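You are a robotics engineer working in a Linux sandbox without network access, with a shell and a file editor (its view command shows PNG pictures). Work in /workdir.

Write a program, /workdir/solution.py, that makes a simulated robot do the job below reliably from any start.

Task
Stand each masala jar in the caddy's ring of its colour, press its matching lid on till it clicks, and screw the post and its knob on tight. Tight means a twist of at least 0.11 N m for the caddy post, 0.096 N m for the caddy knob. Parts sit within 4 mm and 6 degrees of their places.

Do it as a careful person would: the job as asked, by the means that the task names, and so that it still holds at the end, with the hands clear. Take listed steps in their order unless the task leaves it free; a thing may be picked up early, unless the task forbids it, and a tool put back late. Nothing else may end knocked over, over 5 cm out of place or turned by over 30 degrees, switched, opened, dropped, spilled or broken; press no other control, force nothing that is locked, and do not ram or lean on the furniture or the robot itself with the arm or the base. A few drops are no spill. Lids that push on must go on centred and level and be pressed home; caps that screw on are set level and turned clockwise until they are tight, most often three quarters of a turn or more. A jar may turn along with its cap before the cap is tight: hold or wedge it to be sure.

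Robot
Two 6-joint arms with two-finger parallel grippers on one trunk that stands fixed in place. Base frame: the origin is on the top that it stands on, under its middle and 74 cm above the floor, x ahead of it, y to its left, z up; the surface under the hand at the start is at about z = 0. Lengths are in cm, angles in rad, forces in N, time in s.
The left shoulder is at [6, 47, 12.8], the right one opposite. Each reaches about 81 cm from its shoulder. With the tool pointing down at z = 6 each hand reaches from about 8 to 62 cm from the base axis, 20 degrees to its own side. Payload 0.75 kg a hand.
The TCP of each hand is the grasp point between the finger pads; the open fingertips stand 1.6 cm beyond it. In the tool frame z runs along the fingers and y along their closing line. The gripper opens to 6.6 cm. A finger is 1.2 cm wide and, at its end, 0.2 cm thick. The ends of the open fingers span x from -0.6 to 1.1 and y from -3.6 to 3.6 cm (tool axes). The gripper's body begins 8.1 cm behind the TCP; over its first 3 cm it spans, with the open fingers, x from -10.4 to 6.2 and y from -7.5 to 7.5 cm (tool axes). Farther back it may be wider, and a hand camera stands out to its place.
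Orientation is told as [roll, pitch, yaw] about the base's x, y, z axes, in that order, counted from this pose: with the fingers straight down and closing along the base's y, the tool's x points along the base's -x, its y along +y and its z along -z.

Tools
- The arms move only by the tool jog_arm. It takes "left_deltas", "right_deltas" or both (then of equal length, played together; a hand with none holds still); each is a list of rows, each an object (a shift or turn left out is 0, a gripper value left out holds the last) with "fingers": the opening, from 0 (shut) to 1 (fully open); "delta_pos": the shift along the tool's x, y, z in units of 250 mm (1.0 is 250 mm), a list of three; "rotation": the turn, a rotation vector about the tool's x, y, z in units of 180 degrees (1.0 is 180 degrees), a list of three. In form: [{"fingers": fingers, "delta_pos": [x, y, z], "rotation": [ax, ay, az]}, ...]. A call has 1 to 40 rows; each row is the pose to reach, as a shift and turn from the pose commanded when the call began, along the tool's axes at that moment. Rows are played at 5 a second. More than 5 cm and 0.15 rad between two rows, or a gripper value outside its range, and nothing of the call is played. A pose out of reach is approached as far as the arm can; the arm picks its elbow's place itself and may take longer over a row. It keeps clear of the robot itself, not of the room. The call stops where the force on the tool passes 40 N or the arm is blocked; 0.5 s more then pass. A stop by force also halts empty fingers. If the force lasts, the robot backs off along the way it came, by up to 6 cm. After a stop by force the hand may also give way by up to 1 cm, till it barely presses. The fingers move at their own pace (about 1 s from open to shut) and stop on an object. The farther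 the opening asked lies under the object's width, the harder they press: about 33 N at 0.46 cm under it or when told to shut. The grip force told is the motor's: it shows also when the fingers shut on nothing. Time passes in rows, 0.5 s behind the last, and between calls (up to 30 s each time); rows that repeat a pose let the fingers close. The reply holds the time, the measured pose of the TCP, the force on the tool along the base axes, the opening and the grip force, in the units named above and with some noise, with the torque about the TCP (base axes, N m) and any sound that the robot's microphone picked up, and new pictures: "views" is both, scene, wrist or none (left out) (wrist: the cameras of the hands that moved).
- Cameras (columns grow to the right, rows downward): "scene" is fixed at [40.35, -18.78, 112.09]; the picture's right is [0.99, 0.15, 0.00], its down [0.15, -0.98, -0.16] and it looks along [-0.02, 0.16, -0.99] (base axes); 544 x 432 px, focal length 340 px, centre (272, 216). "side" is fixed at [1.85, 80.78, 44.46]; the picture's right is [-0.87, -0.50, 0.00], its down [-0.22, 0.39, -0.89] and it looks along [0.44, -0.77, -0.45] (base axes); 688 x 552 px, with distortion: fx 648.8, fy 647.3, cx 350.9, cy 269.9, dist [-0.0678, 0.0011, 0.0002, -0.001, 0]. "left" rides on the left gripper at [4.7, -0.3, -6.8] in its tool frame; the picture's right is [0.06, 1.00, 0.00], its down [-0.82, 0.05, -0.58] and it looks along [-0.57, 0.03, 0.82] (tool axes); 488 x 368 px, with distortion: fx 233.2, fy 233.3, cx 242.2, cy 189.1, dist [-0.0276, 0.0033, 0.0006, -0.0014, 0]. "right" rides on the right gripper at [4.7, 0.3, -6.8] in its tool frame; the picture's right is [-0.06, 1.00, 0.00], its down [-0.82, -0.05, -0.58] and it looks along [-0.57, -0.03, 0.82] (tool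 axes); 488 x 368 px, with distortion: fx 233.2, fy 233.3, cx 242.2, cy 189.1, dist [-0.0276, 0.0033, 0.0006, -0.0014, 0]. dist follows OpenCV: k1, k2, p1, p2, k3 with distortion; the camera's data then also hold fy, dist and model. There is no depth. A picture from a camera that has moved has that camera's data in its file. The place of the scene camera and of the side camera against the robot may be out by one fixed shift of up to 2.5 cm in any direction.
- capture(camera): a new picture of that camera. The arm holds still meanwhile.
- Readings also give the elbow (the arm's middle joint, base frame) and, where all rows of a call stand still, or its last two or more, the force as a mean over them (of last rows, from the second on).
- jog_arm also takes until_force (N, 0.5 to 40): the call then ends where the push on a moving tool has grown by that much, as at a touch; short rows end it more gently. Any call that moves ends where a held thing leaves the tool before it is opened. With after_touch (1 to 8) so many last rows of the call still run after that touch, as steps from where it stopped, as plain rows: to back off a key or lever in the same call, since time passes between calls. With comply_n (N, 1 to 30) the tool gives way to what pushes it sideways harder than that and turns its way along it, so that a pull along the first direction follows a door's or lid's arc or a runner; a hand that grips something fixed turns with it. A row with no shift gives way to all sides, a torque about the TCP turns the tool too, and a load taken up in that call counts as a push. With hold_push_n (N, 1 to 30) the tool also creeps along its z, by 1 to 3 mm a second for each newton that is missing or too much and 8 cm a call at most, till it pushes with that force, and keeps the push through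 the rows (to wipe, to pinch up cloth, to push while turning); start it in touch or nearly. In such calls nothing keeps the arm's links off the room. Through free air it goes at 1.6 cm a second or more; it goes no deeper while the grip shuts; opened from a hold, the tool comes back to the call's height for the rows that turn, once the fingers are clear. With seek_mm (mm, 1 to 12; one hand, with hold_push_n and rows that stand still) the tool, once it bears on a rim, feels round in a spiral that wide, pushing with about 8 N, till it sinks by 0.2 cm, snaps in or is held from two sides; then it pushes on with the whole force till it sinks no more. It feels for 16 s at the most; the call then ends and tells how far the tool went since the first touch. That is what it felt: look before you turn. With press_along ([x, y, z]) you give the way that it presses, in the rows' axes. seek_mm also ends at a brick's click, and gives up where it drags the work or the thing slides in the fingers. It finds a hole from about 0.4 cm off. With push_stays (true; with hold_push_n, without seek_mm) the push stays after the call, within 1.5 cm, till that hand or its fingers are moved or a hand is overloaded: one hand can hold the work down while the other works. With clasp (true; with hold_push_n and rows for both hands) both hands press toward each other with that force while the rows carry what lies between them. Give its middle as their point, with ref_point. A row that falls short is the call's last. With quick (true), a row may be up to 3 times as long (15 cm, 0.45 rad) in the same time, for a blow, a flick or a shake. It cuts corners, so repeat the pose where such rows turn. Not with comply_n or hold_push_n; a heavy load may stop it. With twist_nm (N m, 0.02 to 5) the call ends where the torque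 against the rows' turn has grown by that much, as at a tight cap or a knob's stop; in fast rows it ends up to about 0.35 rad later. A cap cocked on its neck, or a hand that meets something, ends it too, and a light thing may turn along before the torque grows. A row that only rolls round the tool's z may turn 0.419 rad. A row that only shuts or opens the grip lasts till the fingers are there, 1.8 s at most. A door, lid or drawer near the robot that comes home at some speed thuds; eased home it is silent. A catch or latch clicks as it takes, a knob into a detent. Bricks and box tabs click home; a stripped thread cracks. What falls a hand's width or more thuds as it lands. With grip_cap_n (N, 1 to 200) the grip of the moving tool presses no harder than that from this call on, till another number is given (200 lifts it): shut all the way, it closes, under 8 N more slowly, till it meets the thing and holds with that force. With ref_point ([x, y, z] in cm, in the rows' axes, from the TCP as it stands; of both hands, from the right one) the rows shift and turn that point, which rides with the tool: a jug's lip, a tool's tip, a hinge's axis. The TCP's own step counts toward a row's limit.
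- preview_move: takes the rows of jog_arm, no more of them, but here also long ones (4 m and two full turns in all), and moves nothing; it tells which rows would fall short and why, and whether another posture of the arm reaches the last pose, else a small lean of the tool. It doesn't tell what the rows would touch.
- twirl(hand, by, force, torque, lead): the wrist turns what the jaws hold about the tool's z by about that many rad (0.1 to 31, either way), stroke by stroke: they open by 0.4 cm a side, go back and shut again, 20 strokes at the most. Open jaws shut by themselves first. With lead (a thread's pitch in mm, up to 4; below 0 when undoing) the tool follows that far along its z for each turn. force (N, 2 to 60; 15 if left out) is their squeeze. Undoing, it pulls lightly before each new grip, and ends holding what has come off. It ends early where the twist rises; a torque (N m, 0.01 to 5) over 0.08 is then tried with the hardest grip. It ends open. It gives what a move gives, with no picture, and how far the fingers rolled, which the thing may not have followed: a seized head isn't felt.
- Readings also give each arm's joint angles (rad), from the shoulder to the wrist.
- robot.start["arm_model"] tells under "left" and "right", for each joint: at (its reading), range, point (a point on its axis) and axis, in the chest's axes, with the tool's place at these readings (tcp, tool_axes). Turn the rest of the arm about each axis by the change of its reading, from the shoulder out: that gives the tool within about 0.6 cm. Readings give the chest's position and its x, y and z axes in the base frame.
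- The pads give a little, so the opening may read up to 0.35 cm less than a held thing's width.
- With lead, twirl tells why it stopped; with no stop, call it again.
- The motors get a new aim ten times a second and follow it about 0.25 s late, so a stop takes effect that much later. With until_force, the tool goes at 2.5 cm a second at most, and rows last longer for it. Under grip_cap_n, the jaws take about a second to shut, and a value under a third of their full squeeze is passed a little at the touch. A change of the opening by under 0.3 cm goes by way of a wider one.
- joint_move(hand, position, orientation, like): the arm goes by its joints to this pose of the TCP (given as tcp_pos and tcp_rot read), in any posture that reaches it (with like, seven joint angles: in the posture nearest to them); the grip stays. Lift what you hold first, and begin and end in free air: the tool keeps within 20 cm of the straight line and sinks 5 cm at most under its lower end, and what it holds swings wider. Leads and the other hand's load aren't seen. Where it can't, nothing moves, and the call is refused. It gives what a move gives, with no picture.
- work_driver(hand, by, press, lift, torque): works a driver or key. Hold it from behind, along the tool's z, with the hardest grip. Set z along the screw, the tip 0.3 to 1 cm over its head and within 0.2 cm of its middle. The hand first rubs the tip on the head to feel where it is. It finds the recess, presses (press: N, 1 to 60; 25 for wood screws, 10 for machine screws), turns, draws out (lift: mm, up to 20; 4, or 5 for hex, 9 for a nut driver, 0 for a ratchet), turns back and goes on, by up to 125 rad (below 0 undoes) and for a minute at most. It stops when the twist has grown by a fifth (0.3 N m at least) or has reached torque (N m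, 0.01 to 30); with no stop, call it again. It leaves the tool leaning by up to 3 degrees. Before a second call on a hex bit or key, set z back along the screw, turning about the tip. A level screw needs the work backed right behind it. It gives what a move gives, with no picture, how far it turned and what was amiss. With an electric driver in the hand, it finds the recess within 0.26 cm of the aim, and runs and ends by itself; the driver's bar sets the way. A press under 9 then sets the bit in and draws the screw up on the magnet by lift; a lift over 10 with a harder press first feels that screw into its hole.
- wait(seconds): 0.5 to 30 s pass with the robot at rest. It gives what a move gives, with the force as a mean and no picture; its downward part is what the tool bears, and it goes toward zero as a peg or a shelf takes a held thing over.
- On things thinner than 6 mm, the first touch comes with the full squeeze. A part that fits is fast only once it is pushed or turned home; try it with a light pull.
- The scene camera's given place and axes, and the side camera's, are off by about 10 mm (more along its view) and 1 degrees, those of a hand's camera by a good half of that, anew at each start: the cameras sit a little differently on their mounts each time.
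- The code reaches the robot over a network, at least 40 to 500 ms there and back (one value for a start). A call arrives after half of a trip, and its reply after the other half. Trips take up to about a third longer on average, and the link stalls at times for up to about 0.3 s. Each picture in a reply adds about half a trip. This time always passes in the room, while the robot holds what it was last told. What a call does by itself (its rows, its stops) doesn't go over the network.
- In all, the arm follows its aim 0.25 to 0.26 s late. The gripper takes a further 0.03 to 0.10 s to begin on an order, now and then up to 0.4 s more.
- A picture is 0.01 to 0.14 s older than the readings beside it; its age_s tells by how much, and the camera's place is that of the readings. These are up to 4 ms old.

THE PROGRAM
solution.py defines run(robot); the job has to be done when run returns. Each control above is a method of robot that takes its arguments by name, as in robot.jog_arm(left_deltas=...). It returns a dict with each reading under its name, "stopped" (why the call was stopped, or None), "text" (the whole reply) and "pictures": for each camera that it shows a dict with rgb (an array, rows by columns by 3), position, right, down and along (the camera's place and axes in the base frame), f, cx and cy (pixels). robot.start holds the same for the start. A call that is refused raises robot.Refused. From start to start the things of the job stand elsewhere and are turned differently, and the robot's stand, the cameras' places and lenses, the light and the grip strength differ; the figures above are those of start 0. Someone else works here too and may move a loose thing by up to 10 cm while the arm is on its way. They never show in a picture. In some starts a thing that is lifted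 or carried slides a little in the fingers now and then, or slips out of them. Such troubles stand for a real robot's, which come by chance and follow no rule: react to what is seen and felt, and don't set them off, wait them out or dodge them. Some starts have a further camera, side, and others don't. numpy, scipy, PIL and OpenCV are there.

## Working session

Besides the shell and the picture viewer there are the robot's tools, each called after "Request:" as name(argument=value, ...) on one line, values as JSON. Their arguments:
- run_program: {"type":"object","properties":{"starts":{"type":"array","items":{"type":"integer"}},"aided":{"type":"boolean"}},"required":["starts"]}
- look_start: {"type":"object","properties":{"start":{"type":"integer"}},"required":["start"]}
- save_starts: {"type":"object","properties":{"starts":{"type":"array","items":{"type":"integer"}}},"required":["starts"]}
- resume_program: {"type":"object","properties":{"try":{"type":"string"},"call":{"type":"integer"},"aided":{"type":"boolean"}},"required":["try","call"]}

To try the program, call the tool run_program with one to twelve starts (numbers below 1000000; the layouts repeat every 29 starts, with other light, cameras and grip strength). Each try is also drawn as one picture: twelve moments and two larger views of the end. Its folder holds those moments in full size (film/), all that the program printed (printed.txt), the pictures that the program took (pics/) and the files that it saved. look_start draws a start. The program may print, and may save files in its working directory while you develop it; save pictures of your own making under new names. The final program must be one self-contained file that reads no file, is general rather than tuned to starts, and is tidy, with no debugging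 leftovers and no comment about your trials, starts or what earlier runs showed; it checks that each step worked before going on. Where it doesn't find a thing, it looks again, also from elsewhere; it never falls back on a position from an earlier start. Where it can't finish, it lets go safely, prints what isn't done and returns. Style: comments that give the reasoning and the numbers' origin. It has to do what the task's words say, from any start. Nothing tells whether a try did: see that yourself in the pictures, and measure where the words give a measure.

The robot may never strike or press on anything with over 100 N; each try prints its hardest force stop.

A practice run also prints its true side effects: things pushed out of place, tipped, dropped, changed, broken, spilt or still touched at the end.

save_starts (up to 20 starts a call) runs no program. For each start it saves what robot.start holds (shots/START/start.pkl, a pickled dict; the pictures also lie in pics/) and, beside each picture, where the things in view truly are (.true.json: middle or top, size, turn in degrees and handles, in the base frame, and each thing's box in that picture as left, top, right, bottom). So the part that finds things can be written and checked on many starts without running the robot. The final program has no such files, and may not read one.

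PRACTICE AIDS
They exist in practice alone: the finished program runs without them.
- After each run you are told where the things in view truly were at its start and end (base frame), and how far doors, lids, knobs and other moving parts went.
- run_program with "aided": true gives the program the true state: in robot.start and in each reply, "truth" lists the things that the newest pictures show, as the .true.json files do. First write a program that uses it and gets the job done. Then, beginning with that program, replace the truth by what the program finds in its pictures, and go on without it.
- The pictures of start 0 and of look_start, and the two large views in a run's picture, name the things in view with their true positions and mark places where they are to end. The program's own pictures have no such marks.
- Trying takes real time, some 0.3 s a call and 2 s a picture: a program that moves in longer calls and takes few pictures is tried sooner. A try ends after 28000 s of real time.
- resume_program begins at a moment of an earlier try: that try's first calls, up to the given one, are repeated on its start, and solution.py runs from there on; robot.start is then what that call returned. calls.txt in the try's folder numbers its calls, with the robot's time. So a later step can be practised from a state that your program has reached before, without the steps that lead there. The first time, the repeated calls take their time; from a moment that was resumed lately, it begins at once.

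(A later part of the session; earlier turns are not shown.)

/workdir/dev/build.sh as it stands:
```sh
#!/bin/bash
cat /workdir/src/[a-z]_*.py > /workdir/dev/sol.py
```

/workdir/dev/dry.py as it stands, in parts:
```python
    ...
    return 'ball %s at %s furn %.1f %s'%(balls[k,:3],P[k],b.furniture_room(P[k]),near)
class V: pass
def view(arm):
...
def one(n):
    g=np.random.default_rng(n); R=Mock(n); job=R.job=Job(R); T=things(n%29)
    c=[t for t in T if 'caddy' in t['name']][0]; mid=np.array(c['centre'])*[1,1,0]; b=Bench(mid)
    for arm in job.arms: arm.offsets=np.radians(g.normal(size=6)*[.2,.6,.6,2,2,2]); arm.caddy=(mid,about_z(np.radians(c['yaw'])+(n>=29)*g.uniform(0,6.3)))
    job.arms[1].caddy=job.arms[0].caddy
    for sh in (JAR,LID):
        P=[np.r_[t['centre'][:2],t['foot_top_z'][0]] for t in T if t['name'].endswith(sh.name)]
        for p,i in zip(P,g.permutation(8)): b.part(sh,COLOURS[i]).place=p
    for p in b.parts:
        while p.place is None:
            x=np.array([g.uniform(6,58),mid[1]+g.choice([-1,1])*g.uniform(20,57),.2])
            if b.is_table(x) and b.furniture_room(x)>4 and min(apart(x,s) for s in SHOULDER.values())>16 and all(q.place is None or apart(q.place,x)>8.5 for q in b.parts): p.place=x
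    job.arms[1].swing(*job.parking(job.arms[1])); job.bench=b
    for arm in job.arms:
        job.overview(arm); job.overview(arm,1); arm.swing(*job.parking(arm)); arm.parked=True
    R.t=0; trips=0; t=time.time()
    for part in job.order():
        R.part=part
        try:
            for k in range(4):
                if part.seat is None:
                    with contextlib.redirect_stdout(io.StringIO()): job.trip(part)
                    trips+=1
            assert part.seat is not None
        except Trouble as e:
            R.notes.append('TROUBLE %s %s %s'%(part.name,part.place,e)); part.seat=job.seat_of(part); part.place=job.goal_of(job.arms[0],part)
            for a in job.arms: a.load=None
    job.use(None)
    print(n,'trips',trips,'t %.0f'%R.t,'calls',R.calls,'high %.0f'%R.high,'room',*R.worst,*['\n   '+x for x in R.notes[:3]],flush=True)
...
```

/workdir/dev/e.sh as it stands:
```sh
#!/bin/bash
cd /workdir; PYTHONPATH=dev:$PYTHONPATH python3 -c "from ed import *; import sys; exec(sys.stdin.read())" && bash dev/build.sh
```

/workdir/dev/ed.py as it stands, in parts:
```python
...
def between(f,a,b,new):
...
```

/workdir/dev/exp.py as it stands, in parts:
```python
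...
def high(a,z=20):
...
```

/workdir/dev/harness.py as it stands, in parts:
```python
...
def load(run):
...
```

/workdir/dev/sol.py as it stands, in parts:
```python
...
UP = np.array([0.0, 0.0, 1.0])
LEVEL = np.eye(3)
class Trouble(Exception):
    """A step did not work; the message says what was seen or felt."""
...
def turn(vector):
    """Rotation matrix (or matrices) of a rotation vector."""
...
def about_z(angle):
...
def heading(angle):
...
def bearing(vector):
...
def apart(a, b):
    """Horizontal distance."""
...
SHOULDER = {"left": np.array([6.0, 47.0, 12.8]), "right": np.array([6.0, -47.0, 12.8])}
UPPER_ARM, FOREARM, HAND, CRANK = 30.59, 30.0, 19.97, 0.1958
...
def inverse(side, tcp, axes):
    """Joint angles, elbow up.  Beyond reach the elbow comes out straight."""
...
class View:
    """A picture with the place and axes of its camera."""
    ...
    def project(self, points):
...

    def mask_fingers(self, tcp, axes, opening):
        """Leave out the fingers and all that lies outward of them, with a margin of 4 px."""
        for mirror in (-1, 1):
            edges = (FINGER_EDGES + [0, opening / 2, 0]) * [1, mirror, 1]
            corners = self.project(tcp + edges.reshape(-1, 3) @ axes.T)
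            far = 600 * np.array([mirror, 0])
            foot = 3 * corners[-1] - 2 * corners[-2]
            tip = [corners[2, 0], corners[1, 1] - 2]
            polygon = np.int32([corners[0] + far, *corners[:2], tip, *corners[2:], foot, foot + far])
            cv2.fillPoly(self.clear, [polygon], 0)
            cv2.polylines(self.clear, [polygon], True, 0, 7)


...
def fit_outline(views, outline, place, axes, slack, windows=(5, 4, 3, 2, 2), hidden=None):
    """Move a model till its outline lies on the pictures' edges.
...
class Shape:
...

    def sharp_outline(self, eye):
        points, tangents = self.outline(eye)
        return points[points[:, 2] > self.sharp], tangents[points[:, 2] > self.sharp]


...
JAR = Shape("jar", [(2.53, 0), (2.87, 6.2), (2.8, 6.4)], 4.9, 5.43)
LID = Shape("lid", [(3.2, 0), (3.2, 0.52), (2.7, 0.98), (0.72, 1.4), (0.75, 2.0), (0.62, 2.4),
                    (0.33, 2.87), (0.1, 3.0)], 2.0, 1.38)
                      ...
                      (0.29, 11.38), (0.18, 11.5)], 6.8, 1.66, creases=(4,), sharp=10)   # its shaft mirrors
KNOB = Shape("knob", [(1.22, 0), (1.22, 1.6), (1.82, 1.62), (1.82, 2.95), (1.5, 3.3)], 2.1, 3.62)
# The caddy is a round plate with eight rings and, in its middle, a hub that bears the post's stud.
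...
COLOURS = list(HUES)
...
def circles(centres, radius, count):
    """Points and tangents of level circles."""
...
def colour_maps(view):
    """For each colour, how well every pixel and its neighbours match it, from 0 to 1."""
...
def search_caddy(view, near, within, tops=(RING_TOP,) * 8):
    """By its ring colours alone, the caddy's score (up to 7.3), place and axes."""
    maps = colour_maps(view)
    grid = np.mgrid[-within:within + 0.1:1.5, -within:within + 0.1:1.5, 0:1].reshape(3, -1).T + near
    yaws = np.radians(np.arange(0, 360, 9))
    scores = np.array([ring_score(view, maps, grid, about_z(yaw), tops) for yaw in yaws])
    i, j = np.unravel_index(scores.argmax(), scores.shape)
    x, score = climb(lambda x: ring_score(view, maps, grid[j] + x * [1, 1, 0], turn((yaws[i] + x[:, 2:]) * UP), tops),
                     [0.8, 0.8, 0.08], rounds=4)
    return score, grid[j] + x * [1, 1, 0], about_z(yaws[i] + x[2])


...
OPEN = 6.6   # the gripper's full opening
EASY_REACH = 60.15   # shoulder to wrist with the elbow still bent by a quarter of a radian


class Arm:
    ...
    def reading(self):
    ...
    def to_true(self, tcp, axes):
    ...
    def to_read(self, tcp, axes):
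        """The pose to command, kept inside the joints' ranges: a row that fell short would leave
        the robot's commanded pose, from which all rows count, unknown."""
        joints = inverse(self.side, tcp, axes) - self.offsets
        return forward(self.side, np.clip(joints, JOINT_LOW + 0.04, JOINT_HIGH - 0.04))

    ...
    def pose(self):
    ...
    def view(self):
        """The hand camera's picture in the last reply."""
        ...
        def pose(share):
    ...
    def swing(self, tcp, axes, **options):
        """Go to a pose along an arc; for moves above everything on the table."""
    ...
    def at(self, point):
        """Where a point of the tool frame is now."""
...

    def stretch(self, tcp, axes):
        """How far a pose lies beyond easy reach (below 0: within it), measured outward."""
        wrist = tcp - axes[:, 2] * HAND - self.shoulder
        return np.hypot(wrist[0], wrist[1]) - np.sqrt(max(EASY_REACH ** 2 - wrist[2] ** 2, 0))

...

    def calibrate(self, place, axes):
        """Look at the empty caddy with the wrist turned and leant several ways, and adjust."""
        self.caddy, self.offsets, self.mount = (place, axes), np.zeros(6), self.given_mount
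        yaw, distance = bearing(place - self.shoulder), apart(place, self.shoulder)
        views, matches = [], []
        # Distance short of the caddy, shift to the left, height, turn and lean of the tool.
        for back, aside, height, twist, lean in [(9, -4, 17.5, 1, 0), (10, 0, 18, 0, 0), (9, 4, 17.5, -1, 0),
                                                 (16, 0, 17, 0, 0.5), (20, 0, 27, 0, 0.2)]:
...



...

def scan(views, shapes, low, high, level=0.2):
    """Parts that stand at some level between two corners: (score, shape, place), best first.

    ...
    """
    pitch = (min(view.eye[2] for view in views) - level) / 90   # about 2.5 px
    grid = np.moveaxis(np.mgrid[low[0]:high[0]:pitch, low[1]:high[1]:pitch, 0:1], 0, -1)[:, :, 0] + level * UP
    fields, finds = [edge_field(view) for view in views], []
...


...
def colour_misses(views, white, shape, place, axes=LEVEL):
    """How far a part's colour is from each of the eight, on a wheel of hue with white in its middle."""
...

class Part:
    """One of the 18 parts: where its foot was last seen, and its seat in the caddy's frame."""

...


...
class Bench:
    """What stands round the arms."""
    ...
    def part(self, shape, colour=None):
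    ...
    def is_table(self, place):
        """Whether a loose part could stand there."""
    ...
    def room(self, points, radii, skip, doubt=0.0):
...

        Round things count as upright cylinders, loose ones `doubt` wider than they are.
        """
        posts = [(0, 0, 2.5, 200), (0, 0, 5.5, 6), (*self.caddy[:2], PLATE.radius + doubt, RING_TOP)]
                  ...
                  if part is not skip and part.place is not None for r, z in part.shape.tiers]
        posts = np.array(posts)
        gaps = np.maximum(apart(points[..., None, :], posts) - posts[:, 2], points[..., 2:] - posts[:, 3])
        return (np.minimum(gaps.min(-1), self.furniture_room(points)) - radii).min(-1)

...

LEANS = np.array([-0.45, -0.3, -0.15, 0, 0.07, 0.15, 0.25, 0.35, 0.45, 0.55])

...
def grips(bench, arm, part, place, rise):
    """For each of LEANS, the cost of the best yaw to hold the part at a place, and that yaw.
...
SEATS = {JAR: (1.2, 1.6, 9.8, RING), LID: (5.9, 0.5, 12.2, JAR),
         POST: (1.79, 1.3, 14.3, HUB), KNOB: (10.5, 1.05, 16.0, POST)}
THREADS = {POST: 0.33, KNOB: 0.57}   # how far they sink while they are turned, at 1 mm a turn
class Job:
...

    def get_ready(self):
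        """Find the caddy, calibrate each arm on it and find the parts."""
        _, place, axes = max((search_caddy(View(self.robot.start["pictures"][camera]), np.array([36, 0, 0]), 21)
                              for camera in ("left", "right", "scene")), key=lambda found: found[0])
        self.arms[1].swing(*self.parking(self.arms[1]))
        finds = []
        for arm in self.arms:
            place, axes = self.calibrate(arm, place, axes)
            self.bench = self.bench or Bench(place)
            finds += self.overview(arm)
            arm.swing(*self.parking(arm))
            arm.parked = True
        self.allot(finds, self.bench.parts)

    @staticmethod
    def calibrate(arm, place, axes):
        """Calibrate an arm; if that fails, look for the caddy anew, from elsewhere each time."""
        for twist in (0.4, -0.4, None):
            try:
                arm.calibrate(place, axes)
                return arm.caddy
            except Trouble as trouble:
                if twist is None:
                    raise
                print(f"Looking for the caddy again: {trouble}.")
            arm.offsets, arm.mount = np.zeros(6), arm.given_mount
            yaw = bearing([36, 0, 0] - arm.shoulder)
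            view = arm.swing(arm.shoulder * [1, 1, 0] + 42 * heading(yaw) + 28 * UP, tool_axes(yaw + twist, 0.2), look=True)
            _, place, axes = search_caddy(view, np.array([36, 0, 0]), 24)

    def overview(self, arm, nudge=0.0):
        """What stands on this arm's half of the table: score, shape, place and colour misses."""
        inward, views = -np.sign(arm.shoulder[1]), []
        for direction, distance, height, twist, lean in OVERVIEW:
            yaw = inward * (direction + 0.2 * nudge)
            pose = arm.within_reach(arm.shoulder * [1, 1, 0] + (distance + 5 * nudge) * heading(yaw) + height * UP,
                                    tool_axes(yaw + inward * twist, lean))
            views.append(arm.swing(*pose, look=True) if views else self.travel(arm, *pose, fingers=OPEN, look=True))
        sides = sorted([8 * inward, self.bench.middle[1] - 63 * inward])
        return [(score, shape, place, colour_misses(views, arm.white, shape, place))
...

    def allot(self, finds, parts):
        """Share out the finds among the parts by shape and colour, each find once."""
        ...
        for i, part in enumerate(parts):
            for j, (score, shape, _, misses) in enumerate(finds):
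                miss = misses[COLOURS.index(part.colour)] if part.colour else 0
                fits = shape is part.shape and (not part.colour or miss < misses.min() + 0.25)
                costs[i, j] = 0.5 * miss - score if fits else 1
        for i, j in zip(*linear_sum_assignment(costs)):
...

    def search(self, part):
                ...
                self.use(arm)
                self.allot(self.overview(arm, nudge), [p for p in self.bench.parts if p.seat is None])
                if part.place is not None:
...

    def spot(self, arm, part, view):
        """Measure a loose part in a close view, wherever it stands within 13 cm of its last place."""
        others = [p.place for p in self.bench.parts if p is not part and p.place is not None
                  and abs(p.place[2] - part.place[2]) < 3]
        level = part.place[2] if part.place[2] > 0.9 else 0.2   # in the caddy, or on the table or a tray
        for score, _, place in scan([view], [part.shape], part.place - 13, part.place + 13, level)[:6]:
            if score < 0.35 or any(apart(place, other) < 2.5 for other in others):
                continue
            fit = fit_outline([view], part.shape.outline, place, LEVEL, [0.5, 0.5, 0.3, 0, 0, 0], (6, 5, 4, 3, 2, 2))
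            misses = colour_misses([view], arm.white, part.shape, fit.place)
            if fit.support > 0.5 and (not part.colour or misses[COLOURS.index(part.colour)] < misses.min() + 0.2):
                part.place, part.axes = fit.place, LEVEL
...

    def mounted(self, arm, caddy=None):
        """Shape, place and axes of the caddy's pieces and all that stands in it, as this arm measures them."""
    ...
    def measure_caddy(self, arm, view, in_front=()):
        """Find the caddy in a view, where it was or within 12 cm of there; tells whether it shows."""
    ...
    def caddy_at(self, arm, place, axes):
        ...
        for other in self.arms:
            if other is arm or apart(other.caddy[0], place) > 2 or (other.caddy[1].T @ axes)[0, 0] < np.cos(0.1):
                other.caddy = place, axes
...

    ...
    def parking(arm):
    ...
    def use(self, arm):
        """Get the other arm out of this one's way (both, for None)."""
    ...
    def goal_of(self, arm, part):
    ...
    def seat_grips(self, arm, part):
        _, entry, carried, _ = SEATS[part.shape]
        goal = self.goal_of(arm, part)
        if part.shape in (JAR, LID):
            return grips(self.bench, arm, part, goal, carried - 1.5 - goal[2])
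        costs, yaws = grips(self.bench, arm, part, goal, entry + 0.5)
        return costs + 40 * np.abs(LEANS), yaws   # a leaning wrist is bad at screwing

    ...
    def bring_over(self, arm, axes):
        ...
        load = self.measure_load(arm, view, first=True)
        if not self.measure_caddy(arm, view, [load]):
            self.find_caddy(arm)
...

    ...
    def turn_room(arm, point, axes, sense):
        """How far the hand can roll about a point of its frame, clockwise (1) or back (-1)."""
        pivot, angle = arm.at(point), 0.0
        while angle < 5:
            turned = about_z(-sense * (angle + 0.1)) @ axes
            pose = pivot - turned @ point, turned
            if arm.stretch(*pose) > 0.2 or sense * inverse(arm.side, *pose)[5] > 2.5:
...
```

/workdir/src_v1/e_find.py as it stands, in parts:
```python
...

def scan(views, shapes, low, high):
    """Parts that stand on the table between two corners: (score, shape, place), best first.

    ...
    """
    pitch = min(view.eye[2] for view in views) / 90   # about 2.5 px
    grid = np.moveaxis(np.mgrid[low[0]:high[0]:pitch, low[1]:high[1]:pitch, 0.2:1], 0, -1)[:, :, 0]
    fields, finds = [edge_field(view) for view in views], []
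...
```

```bash
cd /workdir && cat > dev/t22.py <<'EOF'
from watch import *
L=load('030_start102')
job=pickle.load(open('/workdir/runs/030_start102/state_410.pkl','rb')); arm=job.arms[1]
print(np.degrees(arm.offsets),[a.caddy[0] for a in job.arms])
for n in range(417,440):
    e=L[n]; arm.reply=e; print(n,len(e['kw']['right_deltas']),np.array(e['right_joint angles']),'tcp',arm.pose[0],'lean %.3f'%np.arccos(-arm.pose[1][2,2]),'stretch %.2f'%arm.stretch(*arm.pose),e['right_force'],[l for l in e['text'].split('\n') if 'reach' in l or 'short' in l])
print(grips(job.bench,arm,job.bench.part(KNOB),job.goal_of(arm,job.bench.part(KNOB)),1.55)[0])
print(grips(job.bench,job.arms[0],job.bench.part(KNOB),job.goal_of(job.arms[0],job.bench.part(KNOB)),1.55)[0])
L=load('030_start101')
for n in range(386,392):
    e=L[n]; print(n,e['t'],len(e['kw'].get('right_deltas',[])),e['right_tcp_pos'],e['right_width'],e['right_grip_force'],[l for l in e['text'].split('\n') if 'heard' in l or 'stopp' in l],[(t['centre'],t['tilt']) for t in e.get('truth') or [] if t['centre'][0]<14 and abs(t['centre'][1])<15])
EOF
python3 dev/t22.py; grep -c . runs/030_start102/detail.txt; grep -E "seat off|TROUBLE|on stud|regrip z|roll " runs/030_start102/detail.txt | cut -c1-110 | head -50
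```

```text
[ 0.     0.145 -0.195 -2.298 -0.362  1.436] [array([39.632, -1.071,  0.064]), array([39.93 , -1.983,  0.107])]
417 21 [ 0.862  0.791  0.     0.443  0.047  1.84  -0.105] tcp [41.965 -4.862 19.61 ] lean 0.076 stretch 0.00 [-5.2, -5.6, -2.3] []
418 5 [ 0.922  0.815  0.     0.408  0.045  1.855 -0.051] tcp [39.513 -2.68  19.28 ] lean 0.071 stretch 0.10 [-4.2, -6.9, -2.2] []
419 3 [ 0.922  0.836  0.     0.417  0.044  1.813 -0.038] tcp [40.098 -2.017 17.903] lean 0.084 stretch 0.07 [-6.2, -7.8, -2.3] []
420 1 [ 0.922  0.827  0.     0.483  0.045  1.775 -0.038] tcp [39.975 -1.988 16.438] lean 0.064 stretch -0.21 [6.0, 7.0, 5.7] []
421 1 [ 0.922  0.824  0.     0.492  0.045  1.77  -0.03 ] tcp [39.966 -1.999 16.449] lean 0.065 stretch -0.25 [-2.1, -2.0, -3.0] []
422 1 [ 0.922  0.822  0.     0.492  0.045  1.768 -0.026] tcp [39.996 -1.979 16.459] lean 0.067 stretch -0.25 [-0.2, -1.3, -1.6] []
423 1 [ 0.922  0.822  0.     0.492  0.045  1.768 -0.026] tcp [39.996 -1.969 16.479] lean 0.067 stretch -0.24 [-1.2, -1.3, -1.4] []
424 1 [ 0.922  0.822  0.     0.492  0.045  1.768 -0.026] tcp [39.996 -1.969 16.489] lean 0.067 stretch -0.23 [-1.8, -1.0, -0.8] []
425 1 [ 0.922  0.822  0.     0.492  0.045  1.768 -0.026] tcp [40.016 -1.979 16.499] lean 0.067 stretch -0.23 [0.8, 1.7, 1.2] []
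426 1 [ 0.922  0.81   0.     0.518  0.045  1.749 -0.026] tcp [40.028 -1.98  16.41 ] lean 0.072 stretch -0.36 [2.5, 5.2, 7.2] []
427 3 [ 0.922  0.808  0.     0.52   0.045  1.747 -0.026] tcp [40.029 -1.98  16.411] lean 0.074 stretch -0.40 [2.9, 4.1, 7.3] []
428 7 [ 0.942  0.84   0.     0.454 -0.016  1.796  0.873] tcp [40.051 -2.044 16.734] lean 0.082 stretch -0.05 [-7.8, -8.7, -3.0] []
429 1 [ 0.942  0.836  0.     0.468 -0.012  1.789  0.873] tcp [39.933 -2.013 16.42 ] lean 0.075 stretch -0.12 [-2.4, -3.1, -1.4] []
430 13 [ 0.901  0.836  0.     0.454  0.089  1.787 -0.929] tcp [40.349 -2.074 16.835] lean 0.086 stretch -0.05 [-5.4, -7.2, -2.5] []
431 3 [ 0.901  0.864  0.     0.433  0.096  1.812 -0.934] tcp [40.136 -2.122 15.946] lean 0.069 stretch -0.01 [-2.3, -2.6, -1.5] []
432 1 [ 0.901  0.862  0.     0.45   0.096  1.801 -0.934] tcp [40.157 -2.133 15.454] lean 0.066 stretch -0.07 [5.7, 7.0, 1.7] []
433 1 [ 0.901  0.862  0.     0.452  0.096  1.801 -0.934] tcp [40.146 -2.143 15.423] lean 0.064 stretch -0.04 [1.3, 1.9, -1.0] []
434 1 [ 0.902  0.862  0.     0.461  0.096  1.801 -0.934] tcp [39.997 -2.172 15.213] lean 0.061 stretch -0.10 [2.9, 3.8, -1.1] []
435 1 [ 0.902  0.86   0.     0.445  0.096  1.817 -0.932] tcp [39.925 -2.27  15.744] lean 0.061 stretch -0.03 [-2.5, -2.9, -2.9] []
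436 17 [ 0.951  0.942  0.     0.286 -0.03   1.941  1.269] tcp [39.33  -2.448 15.726] lean 0.069 stretch 0.41 [-0.1, -0.7, 9.0] []
437 1 [ 0.951  0.944  0.     0.333 -0.03   1.932  1.276] tcp [39.171 -2.708 14.31 ] lean 0.090 stretch 0.35 [-2.1, -2.3, -0.4] []
438 27 [ 0.908  1.014  0.     0.284  0.087  2.047 -2.417] tcp [38.286 -4.218 12.027] lean 0.203 stretch 0.39 [-0.6, -1.1, -0.5] []
439 3 [ 0.908  1.004  0.     0.291  0.087  2.039 -2.423] tcp [38.369 -4.16  12.369] lean 0.192 stretch 0.38 [-1.6, -0.9, -2.0] []
[1.184 0.842 0.911   inf 0.553 0.092 0.25  0.49  0.81  1.21 ]
[1.339 1.09    inf   inf   inf   inf 0.253 0.49  0.81  1.21 ]
386 745.9 1 [30.26, -1.84, 24.74] 5.36 33.1 [] []
387 746.7 1 [30.26, -1.84, 24.75] 5.36 32.5 [] []
388 751.8 18 [10.06, -7.05, 9.37] 0.0 25.7 ['stopped in row 18 (right hand): the held thing left the tool; the commanded pose is now the measured one'] [([10.7, -6.1, 3.2], 0)]
389 752.6 1 [10.06, -7.05, 9.37] 0.0 25.5 [] [([10.7, -6.1, 3.2], 0)]
390 753.6 1 [10.01, -7.06, 9.38] 1.83 0.0 [] [([10.7, -6.1, 3.2], 0)]
391 754.6 2 [9.97, -7.15, 15.63] 1.83 0.0 [] [([10.7, -6.1, 3.2], 0)]
712
  seat off [-0.103  0.03   0.   ] tilt 0.0 true [48.4, -1.1, 4.4] tilt 0
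  seat off [0.038 0.01  0.   ] tilt 0.0 true [45.9, 5.3, 4.4] tilt 0
  seat off [0.068 0.082 0.   ] tilt 0.0 true [45.9, -7.5, 4.4] tilt 0
  seat off [ 0.056 -0.007  0.   ] tilt 0.0 true [30.4, -1.1, 4.4] tilt 0
  seat off [ 0.029 -0.003  0.   ] tilt 0.0 true [39.5, 7.9, 4.4] tilt 0
  seat off [0.091 0.02  0.   ] tilt 0.0 true [39.5, -10.1, 4.4] tilt 0
  seat off [-0.079 -0.061  0.   ] tilt 0.0 true [33.1, 5.4, 4.4] tilt 0
  seat off [0.13  0.044 0.   ] tilt 0.0 true [33.0, -7.4, 4.4] tilt 0
  seat off [ 0.033 -0.102  0.   ] tilt 0.0 true [48.5, -1.2, 8.6] tilt 0
  seat off [ 0.057 -0.024  0.   ] tilt 0.0 true [48.5, -1.2, 8.6] tilt 0
  seat off [-0.137  0.028  0.   ] tilt 0.0 true [45.7, -7.5, 8.6] tilt 0
  seat off [ 0.05  -0.101  0.   ] tilt 0.0 true [30.4, -1.1, 8.6] tilt 0
  seat off [ 0.024 -0.093  0.   ] tilt 0.0 true [39.5, 7.9, 8.6] tilt 0
  seat off [-0.013  0.05   0.   ] tilt 0.0 true [39.4, -10.1, 8.6] tilt 0
  seat off [0.123 0.122 0.   ] tilt 0.0 true [33.1, 5.4, 8.6] tilt 0
  seat off [-0.061 -0.049  0.   ] tilt 0.0 true [33.0, -7.5, 8.6] tilt 0
  on stud z 0.37
  [376] roll 2.50 of 2.50 tw 0.011
  regrip z 0.35 width 1.67
  [383] roll 4.80 of 4.80 tw 0.032
  regrip z 0.26 width 1.68
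  [388] roll 4.90 of 4.90 tw 0.061
  regrip z 0.18 width 1.63
  [394] roll 5.00 of 5.00 tw 0.047
  regrip z 0.08 width 1.68
  [401] roll 1.63 of 4.90 tw -0.111
  regrip z 0.07 width 1.69
  [407] roll 0.10 of 0.10 tw 0.060
  [408] roll 0.10 of 0.10 tw 0.196
  seat off [-0.018 -0.     0.   ] tilt 0.0 
  on stud z 0.56
  [428] roll 0.90 of 0.90 tw 0.015
  regrip z 0.63 width 3.53
  [436] roll 2.20 of 2.20 tw 0.011
  TROUBLE in screw the knob does not stand on its stud
  TROUBLE in trip the knob does not stand on its stud
  TROUBLE in pick the fingers shut to 0.0 cm, which is not the knob's width
  TROUBLE in trip the fingers shut to 0.0 cm, which is not the knob's width
```

```bash
cd /workdir && cat > dev/t22.py <<'EOF'
from watch import *
np.set_printoptions(precision=3)
L=load('030_start102')
job=pickle.load(open('/workdir/runs/030_start102/state_410.pkl','rb')); arm=job.arms[1]
p,a=arm.aim
for n in range(411,440):
    e=L[n]; arm.reply=e; r=e['kw']['right_deltas'][-1]; p,a=p+a@np.array(r['delta_pos'])*25,a@turn(np.array(r['rotation'])*np.pi)
    q=inverse('right',p,a); qr=inverse('right',*arm.reading()); qj=np.array(e['right_joint angles'])[[0,1,3,4,5,6]]
    if n>=417: print(n,'aim q',q[:3],q[4].round(3),'ik read',qr[:3],qr[4].round(3),'true read',qj[:3],qj[4],'aim-read',p-arm.reading()[0])
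EOF
python3 dev/t22.py
```

```text
417 aim q [0.862 0.799 0.44 ] 1.84 ik read [0.862 0.793 0.439] 1.841 true read [0.862 0.791 0.443] 1.84 aim-read [ 0.05   0.007 -0.323]
418 aim q [0.922 0.806 0.44 ] 1.827 ik read [0.921 0.813 0.413] 1.852 true read [0.922 0.815 0.408] 1.855 aim-read [ 0.122  0.124 -0.401]
419 aim q [0.922 0.848 0.407] 1.816 ik read [0.921 0.834 0.421] 1.81 true read [0.922 0.836 0.417] 1.813 aim-read [ 0.041  0.076 -0.319]
420 aim q [0.923 0.817 0.487] 1.767 ik read [0.922 0.825 0.489] 1.772 true read [0.922 0.827 0.483] 1.775 aim-read [0.094 0.025 0.538]
421 aim q [0.922 0.799 0.521] 1.742 ik read [0.923 0.821 0.497] 1.767 true read [0.922 0.824 0.492] 1.77 aim-read [0.165 0.011 0.524]
422 aim q [0.921 0.805 0.51 ] 1.747 ik read [0.922 0.82  0.498] 1.764 true read [0.922 0.822 0.492] 1.768 aim-read [ 0.228 -0.007  0.515]
423 aim q [0.92  0.807 0.506] 1.749 ik read [0.922 0.821 0.494] 1.766 true read [0.922 0.822 0.492] 1.768 aim-read [ 0.29  -0.038  0.495]
424 aim q [0.919 0.808 0.504] 1.75 ik read [0.922 0.822 0.494] 1.767 true read [0.922 0.822 0.492] 1.768 aim-read [ 0.352 -0.069  0.485]
425 aim q [0.917 0.809 0.501] 1.751 ik read [0.922 0.822 0.492] 1.768 true read [0.922 0.822 0.492] 1.768 aim-read [ 0.395 -0.089  0.475]
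426 aim q [0.917 0.797 0.542] 1.723 ik read [0.922 0.81  0.519] 1.748 true read [0.922 0.81  0.518] 1.749 aim-read [ 0.381 -0.088  0.065]
427 aim q [0.917 0.797 0.542] 1.723 ik read [0.922 0.806 0.526] 1.743 true read [0.922 0.808 0.52 ] 1.747 aim-read [ 0.381 -0.088  0.065]
428 aim q [0.939 0.856 0.429] 1.804 ik read [0.942 0.839 0.453] 1.796 true read [0.942 0.84  0.454] 1.796 aim-read [ 0.351 -0.044 -0.27 ]
429 aim q [0.939 0.856 0.429] 1.804 ik read [0.943 0.836 0.47 ] 1.788 true read [0.942 0.836 0.468] 1.789 aim-read [ 0.471 -0.074  0.04 ]
430 aim q [0.897 0.85  0.44 ] 1.797 ik read [0.901 0.838 0.452] 1.788 true read [0.901 0.836 0.454] 1.787 aim-read [ 0.155 -0.097 -0.364]
431 aim q [0.898 0.868 0.427] 1.815 ik read [0.901 0.858 0.444] 1.805 true read [0.901 0.864 0.433] 1.812 aim-read [ 0.122 -0.045 -0.101]
432 aim q [0.9   0.853 0.456] 1.801 ik read [0.9   0.86  0.456] 1.797 true read [0.901 0.862 0.45 ] 1.801 aim-read [-0.036 -0.073  0.388]
433 aim q [0.902 0.846 0.462] 1.801 ik read [0.9   0.864 0.449] 1.803 true read [0.901 0.862 0.452] 1.801 aim-read [-0.175 -0.086  0.611]
434 aim q [0.903 0.842 0.462] 1.805 ik read [0.902 0.859 0.465] 1.798 true read [0.902 0.862 0.461] 1.801 aim-read [-0.161 -0.069  1.043]
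435 aim q [0.903 0.842 0.462] 1.805 ik read [0.902 0.859 0.448] 1.815 true read [0.902 0.86  0.445] 1.817 aim-read [-0.091  0.031  0.513]
436 aim q [0.953 0.977 0.276] 1.961 ik read [0.952 0.942 0.287] 1.941 true read [0.951 0.942 0.286] 1.941 aim-read [-0.159 -0.145 -1.624]
437 aim q [0.953 0.977 0.276] 1.961 ik read [0.951 0.951 0.32 ] 1.939 true read [0.951 0.944 0.333] 1.932 aim-read [ 0.001  0.115 -0.214]
438 aim q [0.91  1.025 0.276] 2.057 ik read [0.909 1.011 0.293] 2.044 true read [0.908 1.014 0.284] 2.047 aim-read [-0.17   0.042 -0.287]
439 aim q [0.91  0.995 0.276] 2.046 ik read [0.908 1.001 0.299] 2.036 true read [0.908 1.004 0.291] 2.039 aim-read [-0.133  0.167  0.929]
```

```bash
cd /workdir && dev/e.sh <<'EOF'
# 1 trays' rims
sub(F,"""        Round things count as upright cylinders, loose ones `doubt` wider than they are.
""","""        Round things count as upright cylinders, loose ones `doubt` wider than they are.  With
        any doubt, the rim of a tray may be anywhere.
""")
sub(F,"        posts = np.array(posts)\n","        posts = np.array(posts + [(0, 0, 200, TRAY_RIM)] * (doubt > 0))\n")
sub(F,"class Part:","TRAY_RIM = 1.8   # the height of the two trays that flank the caddy\n\n\nclass Part:")
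# 2 one frame for both arms
between(G,"    def get_ready(self):","    @staticmethod\n    def calibrate(",'''    def get_ready(self):
        """Find the caddy, calibrate each arm on it and find the parts."""
        _, place, axes = max((search_caddy(View(self.robot.start["pictures"][camera]), np.array([36, 0, 0]), 21)
                              for camera in ("left", "right", "scene")), key=lambda found: found[0])
        self.arms[1].swing(*self.parking(self.arms[1]))
        for count, arm in enumerate(self.arms * 3):
            place, axes = self.calibrate(arm, place, axes)
            arm.swing(*self.parking(arm))
            arm.parked = True
            if count > 0 and self.align():
                break
        else:
            raise Trouble("the two arms do not agree on where the caddy is")
        self.bench, finds = Bench(self.arms[0].caddy[0]), []
        for arm in self.arms:
            self.use(arm)
            finds += self.overview(arm)
        self.allot(finds, self.bench.parts)

    def align(self):
        """An arm alone cannot tell the offset of its first joint.  The caddy lies where the two
        arms' distances meet; they must then agree on its turn, or it was moved meanwhile."""
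        left, right = (apart(arm.caddy[0], arm.shoulder) for arm in self.arms)
        x, y, _ = SHOULDER["left"]
        across = (right ** 2 - left ** 2) / (4 * y)
        place = np.array([x + np.sqrt(max(left ** 2 - (y - across) ** 2, 0)), across, 0])
        offsets = [bearing(place - arm.shoulder) - bearing(arm.caddy[0] - arm.shoulder) for arm in self.arms]
        turns = [about_z(offset) @ arm.caddy[1] for offset, arm in zip(offsets, self.arms)]
        if np.abs(offsets).max() > 0.1 or abs(bearing(turns[0].T @ turns[1][:, 0])) > 0.03:
            return False
        for arm, offset, axes in zip(self.arms, offsets, turns):
            arm.offsets[0] += offset
            arm.caddy = place + arm.caddy[0] * UP, axes
        return True

''')
# 3 the load hides
sub(G,"""        maps = colour_maps(view)

        def guesses""","""        maps = colour_maps(view)
        if arm.load:
            in_front = [(arm.load.shape, view.tcp + view.tool @ arm.foot, view.tool @ arm.load_axes)]

        def guesses""")
sub(G,"if not self.measure_caddy(arm, view, [load]):","if not self.measure_caddy(arm, view):")
sub(G,"apart(other.caddy[0], place) > 2 or (other.caddy[1].T @ axes)[0, 0] < np.cos(0.1):","apart(other.caddy[0], place) > 0.8 or abs(bearing(other.caddy[1].T @ axes[:, 0])) > 0.04:")
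# 4 reach
sub(D,"EASY_REACH = 60.15   # shoulder to wrist with the elbow still bent by a quarter of a radian\n","EASY_REACH, FULL_REACH = 60.15, 60.48   # shoulder to wrist with the elbow still bent by 0.25 and 0.12 rad\n")
sub(D,"joints = inverse(self.side, tcp, axes) - self.offsets","joints = inverse(self.side, *self.within_reach(tcp, axes, FULL_REACH)) - self.offsets")
between(D,"    def stretch(","    def calibrate(",'''    def stretch(self, tcp, axes, reach=EASY_REACH):
        """How far a pose lies beyond reach (below 0: within it), measured outward."""
        wrist = tcp - axes[:, 2] * HAND - self.shoulder
        return np.hypot(wrist[0], wrist[1]) - np.sqrt(max(reach ** 2 - wrist[2] ** 2, 0))

    def within_reach(self, tcp, axes, reach=EASY_REACH):
        """The pose, drawn toward the shoulder as far as it has to be."""
        outward = heading(bearing(tcp - axes[:, 2] * HAND - self.shoulder))
        return tcp - max(self.stretch(tcp, axes, reach), 0) * outward, axes

''')
# 5 screwing
sub(G,"        pivot, angle = arm.at(point), 0.0\n","        aim, aim_axes = arm.to_true(*arm.aim)\n        pivot, sag, angle = aim + aim_axes @ point, aim_axes @ axes.T, 0.0\n")
sub(G,"            turned = about_z(-sense * (angle + 0.1)) @ axes\n","            turned = sag @ about_z(-sense * (angle + 0.1)) @ axes\n")
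sub(C,"(1.5, 3.3)], 2.1, 3.62)","(1.5, 3.3)], 1.3, 3.62)")
sub(G,"        _, entry, carried, _ = SEATS[part.shape]\n        goal = self.goal_of(arm, part)\n        if part.shape in (JAR, LID):\n            return grips(self.bench, arm, part, goal, carried - 1.5 - goal[2])\n        costs, yaws = grips(self.bench, arm, part, goal, entry + 0.5)\n",
"        goal = self.goal_of(arm, part)\n        if part.shape not in THREADS:\n            return grips(self.bench, arm, part, goal, SEATS[part.shape][2] - 1.5 - goal[2])\n        costs, yaws = grips(self.bench, arm, part, goal, 3)   # the spare reach is needed for rolling\n")
sub(F,"0, 0.07, 0.15, 0.25, 0.35, 0.45, 0.55]","0, 0.06, 0.12, 0.18, 0.25, 0.35, 0.45, 0.55]")
# 6 spot in the caddy
sub(E,"def scan(views, shapes, low, high, level=0.2):","def scan(views, shapes, low, high):")
sub(E,'"""Parts that stand at some level between two corners:','"""Parts that stand on the table between two corners:')
sub(E,"pitch = (min(view.eye[2] for view in views) - level) / 90 ","pitch = min(view.eye[2] for view in views) / 90 ")
sub(E,"low[1]:high[1]:pitch, 0:1], 0, -1)[:, :, 0] + level * UP","low[1]:high[1]:pitch, 0.2:1], 0, -1)[:, :, 0]")
between(G,"    def spot(","            fit = fit_outline([view], part.shape.outline, place, LEVEL, [0.5",'''    def spot(self, arm, part, view):
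        """Measure a part in a close view: at its seat if it was left there, or else wherever it
        stands within 13 cm of its last place."""
        if part.place[2] > 0.9:
            guesses = [self.goal_of(arm, part) + 0.2 * UP] * self.measure_caddy(arm, view)
        else:
            others = [p.place for p in self.bench.parts if p is not part and p.place is not None]
            guesses = [place for score, _, place in scan([view], [part.shape], part.place - 13, part.place + 13)[:6]
                       if score > 0.35 and all(apart(place, other) > 2.5 for other in others)]
        for place in guesses:
''')
EOF
cat > dev/t23.py <<'EOF'
"""finds of the first overview"""
from watch import *
def first_finds(run):
    L=load(run); n=min(int(f[6:-4]) for f in os.listdir('/workdir/runs/'+run) if f.startswith('state_'))
    job=pickle.load(open(f'/workdir/runs/{run}/state_{n}.pkl','rb')); finds=[]; VV={}
    for arm in job.arms:
        views=[]
        for e in L[:n+1]:
            if arm.side in e['pictures'] and e['n']>0: arm.reply=e; views.append(arm.view())
        views=views[-7:]; inward=-np.sign(arm.shoulder[1]); sides=sorted([8*inward,job.bench.middle[1]-63*inward]); VV[arm.side]=views
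        for score,shape,place in scan(views,list(SEATS),(3,sides[0]),(70,sides[1])):
            if score>.36:
                m=colour_misses(views,arm.white,shape,place); who=[p.name for p in job.bench.parts if p.place is not None and apart(p.place,place)<.3]
                print(arm.side,'%.2f'%score,shape.name,place[:2],COLOURS[m.argmin()],'%.2f'%m.min(),job.bench.is_table(place),who)
    return job,VV
if __name__=='__main__': first_finds(sys.argv[1])
EOF
python3 dev/t23.py 030_start101
```

```text
left 1.01 knob [38.688 -5.451] purple 0.10 False []
left 1.00 knob [32.497 -2.902] orange 0.04 False []
left 0.91 jar [46.335 22.59 ] yellow 0.07 True []
left 0.89 jar [56.532 34.971] green 0.15 True ['green jar']
left 0.85 jar [ 9.191 29.509] purple 0.20 True ['purple jar']
left 0.84 knob [10.647 54.272] white 0.14 False []
left 0.83 lid [38.324 38.613] orange 0.02 True []
left 0.78 lid [24.85  42.254] pink 0.07 True ['pink lid']
left 0.77 lid [26.671 32.786] blue 0.01 True ['blue lid']
left 0.77 lid [8.462 9.844] red 0.02 True ['red lid']
left 0.69 lid [29.22   1.832] green 0.08 False []
left 0.68 lid [32.497  8.387] pink 0.05 False []
left 0.65 jar [36.503 22.954] white 0.05 True ['white jar']
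left 0.63 post [48.884 38.613] white 0.10 True ['post']
left 0.59 lid [45.607  7.659] red 0.01 False []
left 0.57 knob [46.335  1.468] blue 0.00 False []
left 0.57 knob [57.989 -8.   ] pink 0.45 False []
left 0.56 knob [67.457 12.029] orange 0.26 False []
left 0.55 lid [39.052 10.208] white 0.00 False []
left 0.53 lid [45.971 -5.451] yellow 0.01 False []
left 0.50 knob [37.595  2.197] white 0.08 False []
left 0.46 jar [54.711 10.208] orange 0.24 False []
left 0.37 jar [55.439  4.017] white 0.05 False []
left 0.36 jar [13.561 50.63 ] white 0.12 False []
right 1.77 knob [30.709  2.242] green 0.06 False []
right 0.92 jar [ 17.409 -21.404] blue 0.08 True ['blue jar']
right 0.90 jar [ 39.946 -15.862] orange 0.07 True ['orange jar']
right 0.86 jar [ 28.123 -28.054] red 0.07 True ['red jar']
right 0.85 jar [ 46.965 -28.054] pink 0.21 True []
right 0.81 lid [47.704 -3.3  ] yellow 0.01 False []
right 0.79 lid [ 36.99 -37.66] yellow 0.01 True ['yellow lid']
right 0.77 lid [ 36.99  -25.837] green 0.05 True ['green lid']
right 0.77 lid [ 25.537 -49.113] purple 0.12 True []
right 0.77 knob [ 42.162 -47.265] white 0.09 True []
right 0.73 knob [32.926 -4.409] orange 0.04 False []
right 0.70 lid [ 27.754 -37.66 ] white 0.01 True ['white lid']
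right 0.66 jar [44.01   7.045] red 0.08 False []
right 0.61 jar [ 11.128 -53.546] white 0.09 False []
right 0.61 jar [58.788  5.936] white 0.08 False []
right 0.51 lid [51.029  3.35 ] blue 0.05 False []
right 0.48 jar [55.832 -7.734] orange 0.28 False []
right 0.46 knob [39.576  1.872] white 0.11 False []
right 0.46 lid [40.684 -5.517] purple 0.10 False []
right 0.45 knob [10.759  7.783] red 0.00 True []
right 0.44 post [57.679 -3.67 ] white 0.09 False []
right 0.41 post [  8.542 -58.349] orange 0.27 True []
right 0.40 post [3.    2.981] white 0.48 False []
right 0.39 post [60.266 -7.734] yellow 0.04 False []
```

```bash
cd /workdir && dev/e.sh <<'EOF'
between(B,"    def mask_fingers(","    def mask_fingers(",'''    def mask(self, points):
        """Leave out what lies behind a convex body, given by points on it."""
        ahead = points[(points - self.eye) @ self.axes[:, 2] > 1]
        if len(ahead):
            cv2.fillConvexPoly(self.clear, cv2.convexHull(np.int32(self.project(ahead))), 0)

''')
sub(C,"    def sharp_outline(self, eye):",'''    def hull(self, place, axes):
        """Points all over the part's surface, in a given pose."""
        return place + np.vstack([circles(z * UP[None], r, 16)[0] for r, z in zip(self.r, self.z)]) @ axes.T

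    def sharp_outline(self, eye):''')
sub(G,"""        sides = sorted([8 * inward""","""        for view, (shape, place, axes) in itertools.product(views, self.mounted(arm)):
            view.mask(shape.hull(place, axes))
        sides = sorted([8 * inward""")
sub(G,"costs[i, j] = 0.5 * miss - score if fits else 1","stayed = part.place is not None and apart(part.place, place) < 2\n                costs[i, j] = 0.5 * miss - score - 0.2 * stayed if fits else 1")
sub(G,"for j, (score, shape, _, misses) in enumerate(finds):","for j, (score, shape, place, misses) in enumerate(finds):")
sub(G,"""self.allot(self.overview(arm, nudge), [p for p in self.bench.parts if p.seat is None])""","""self.allot(self.overview(arm, nudge), [p for p in self.bench.parts if p.seat is None and (
                    p.place is None or p.place[1] * arm.shoulder[1] > 0)])""")
EOF
sed -i 's/job.arms\[1\].swing(\*job.parking(job.arms\[1\])); job.bench=b/job.bench=b/; s/^class V: pass/class V:\n    def mask(s,p): pass/' dev/dry.py; sed -i 's/        job.overview(arm); job.overview(arm,1); arm.swing(\*job.parking(arm)); arm.parked=True/        job.use(arm); job.overview(arm); job.overview(arm,1)/; s/^    job.bench=b/    for a in job.arms[::-1]: a.swing(*job.parking(a)); a.parked=True\n    job.bench=b/' dev/dry.py; (timeout 560 python3 dev/dry.py 0 6 & timeout 560 python3 dev/dry.py 12 18; wait)
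```

```text
0 trips 21 t 640 calls 371 high 30 room 0.81 white jar bring_over/travel row 6/19 ball [ 0.36 -0.03  6.88] at [59.71 25.89 13.8 ] furn 0.8 []
12 trips 23 t 689 calls 398 high 30 room 1.09 purple lid let_go row 0/1 ball [ 0.8  -1.73  1.62] at [ 24.48 -12.19   8.74] furn 22.0 ['purple jar']
1 trips 20 t 629 calls 362 high 31 room 1.04 orange lid let_go row 0/1 ball [-0.3  -1.73  1.62] at [26.19  2.45  8.69] furn 21.4 ['orange jar'] 
   LIMIT green lid pick/travel [ 0.89  0.49  1.08 -0.    1.58  0.03] [ 0.85  0.83  0.43 -0.    2.    0.03]
13 trips 21 t 671 calls 376 high 30 room 0.46 green lid bring_over/travel row 5/20 ball [-0.72  2.16  4.14] at [ 56.74 -23.96  12.83] furn 0.5 []
2 trips 22 t 659 calls 384 high 30 room 1.02 pink lid let_go row 0/1 ball [ 0.8  -1.73  1.62] at [47.1  -1.48  8.67] furn 9.4 ['pink jar']
14 trips 24 t 710 calls 411 high 31 room 0.98 red lid press_lid row 0/1 ball [ 0.8  -0.83  1.62] at [45.18 -3.2   8.63] furn 11.0 ['red jar'] 
   LIMIT blue lid pick/travel [-0.71  0.52  1.06  0.1   1.53 -0.04] [-0.75  0.84  0.45  0.1   1.89 -0.04]
3 trips 23 t 689 calls 397 high 31 room 0.98 red lid press_lid row 0/1 ball [0.8  0.83 1.62] at [46.48 -2.16  8.63] furn 9.9 ['red jar']
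15 trips 22 t 702 calls 408 high 31 room 0.98 white lid press_lid row 0/1 ball [ 0.8  -0.83  1.62] at [47.66 -1.42  8.63] furn 8.8 ['white jar']
4 trips 22 t 672 calls 387 high 30 room 0.98 white lid press_lid row 0/1 ball [ 0.8  -0.83  1.62] at [47.64  3.45  8.63] furn 7.8 ['white jar']
16 trips 21 t 651 calls 375 high 30 room 1.02 orange lid let_go row 0/1 ball [ 0.8  -1.73  1.62] at [30.27  9.77  8.67] furn 19.5 ['orange jar']
5 trips 24 t 725 calls 425 high 31 room 1.02 white lid let_go row 0/1 ball [0.8  1.73 1.62] at [47.17 -0.59  8.67] furn 9.4 ['white jar']
17 trips 23 t 689 calls 398 high 30 room 1.02 pink lid let_go row 0/1 ball [ 0.8  -1.73  1.62] at [47.1  -1.48  8.67] furn 9.4 ['pink jar']
```

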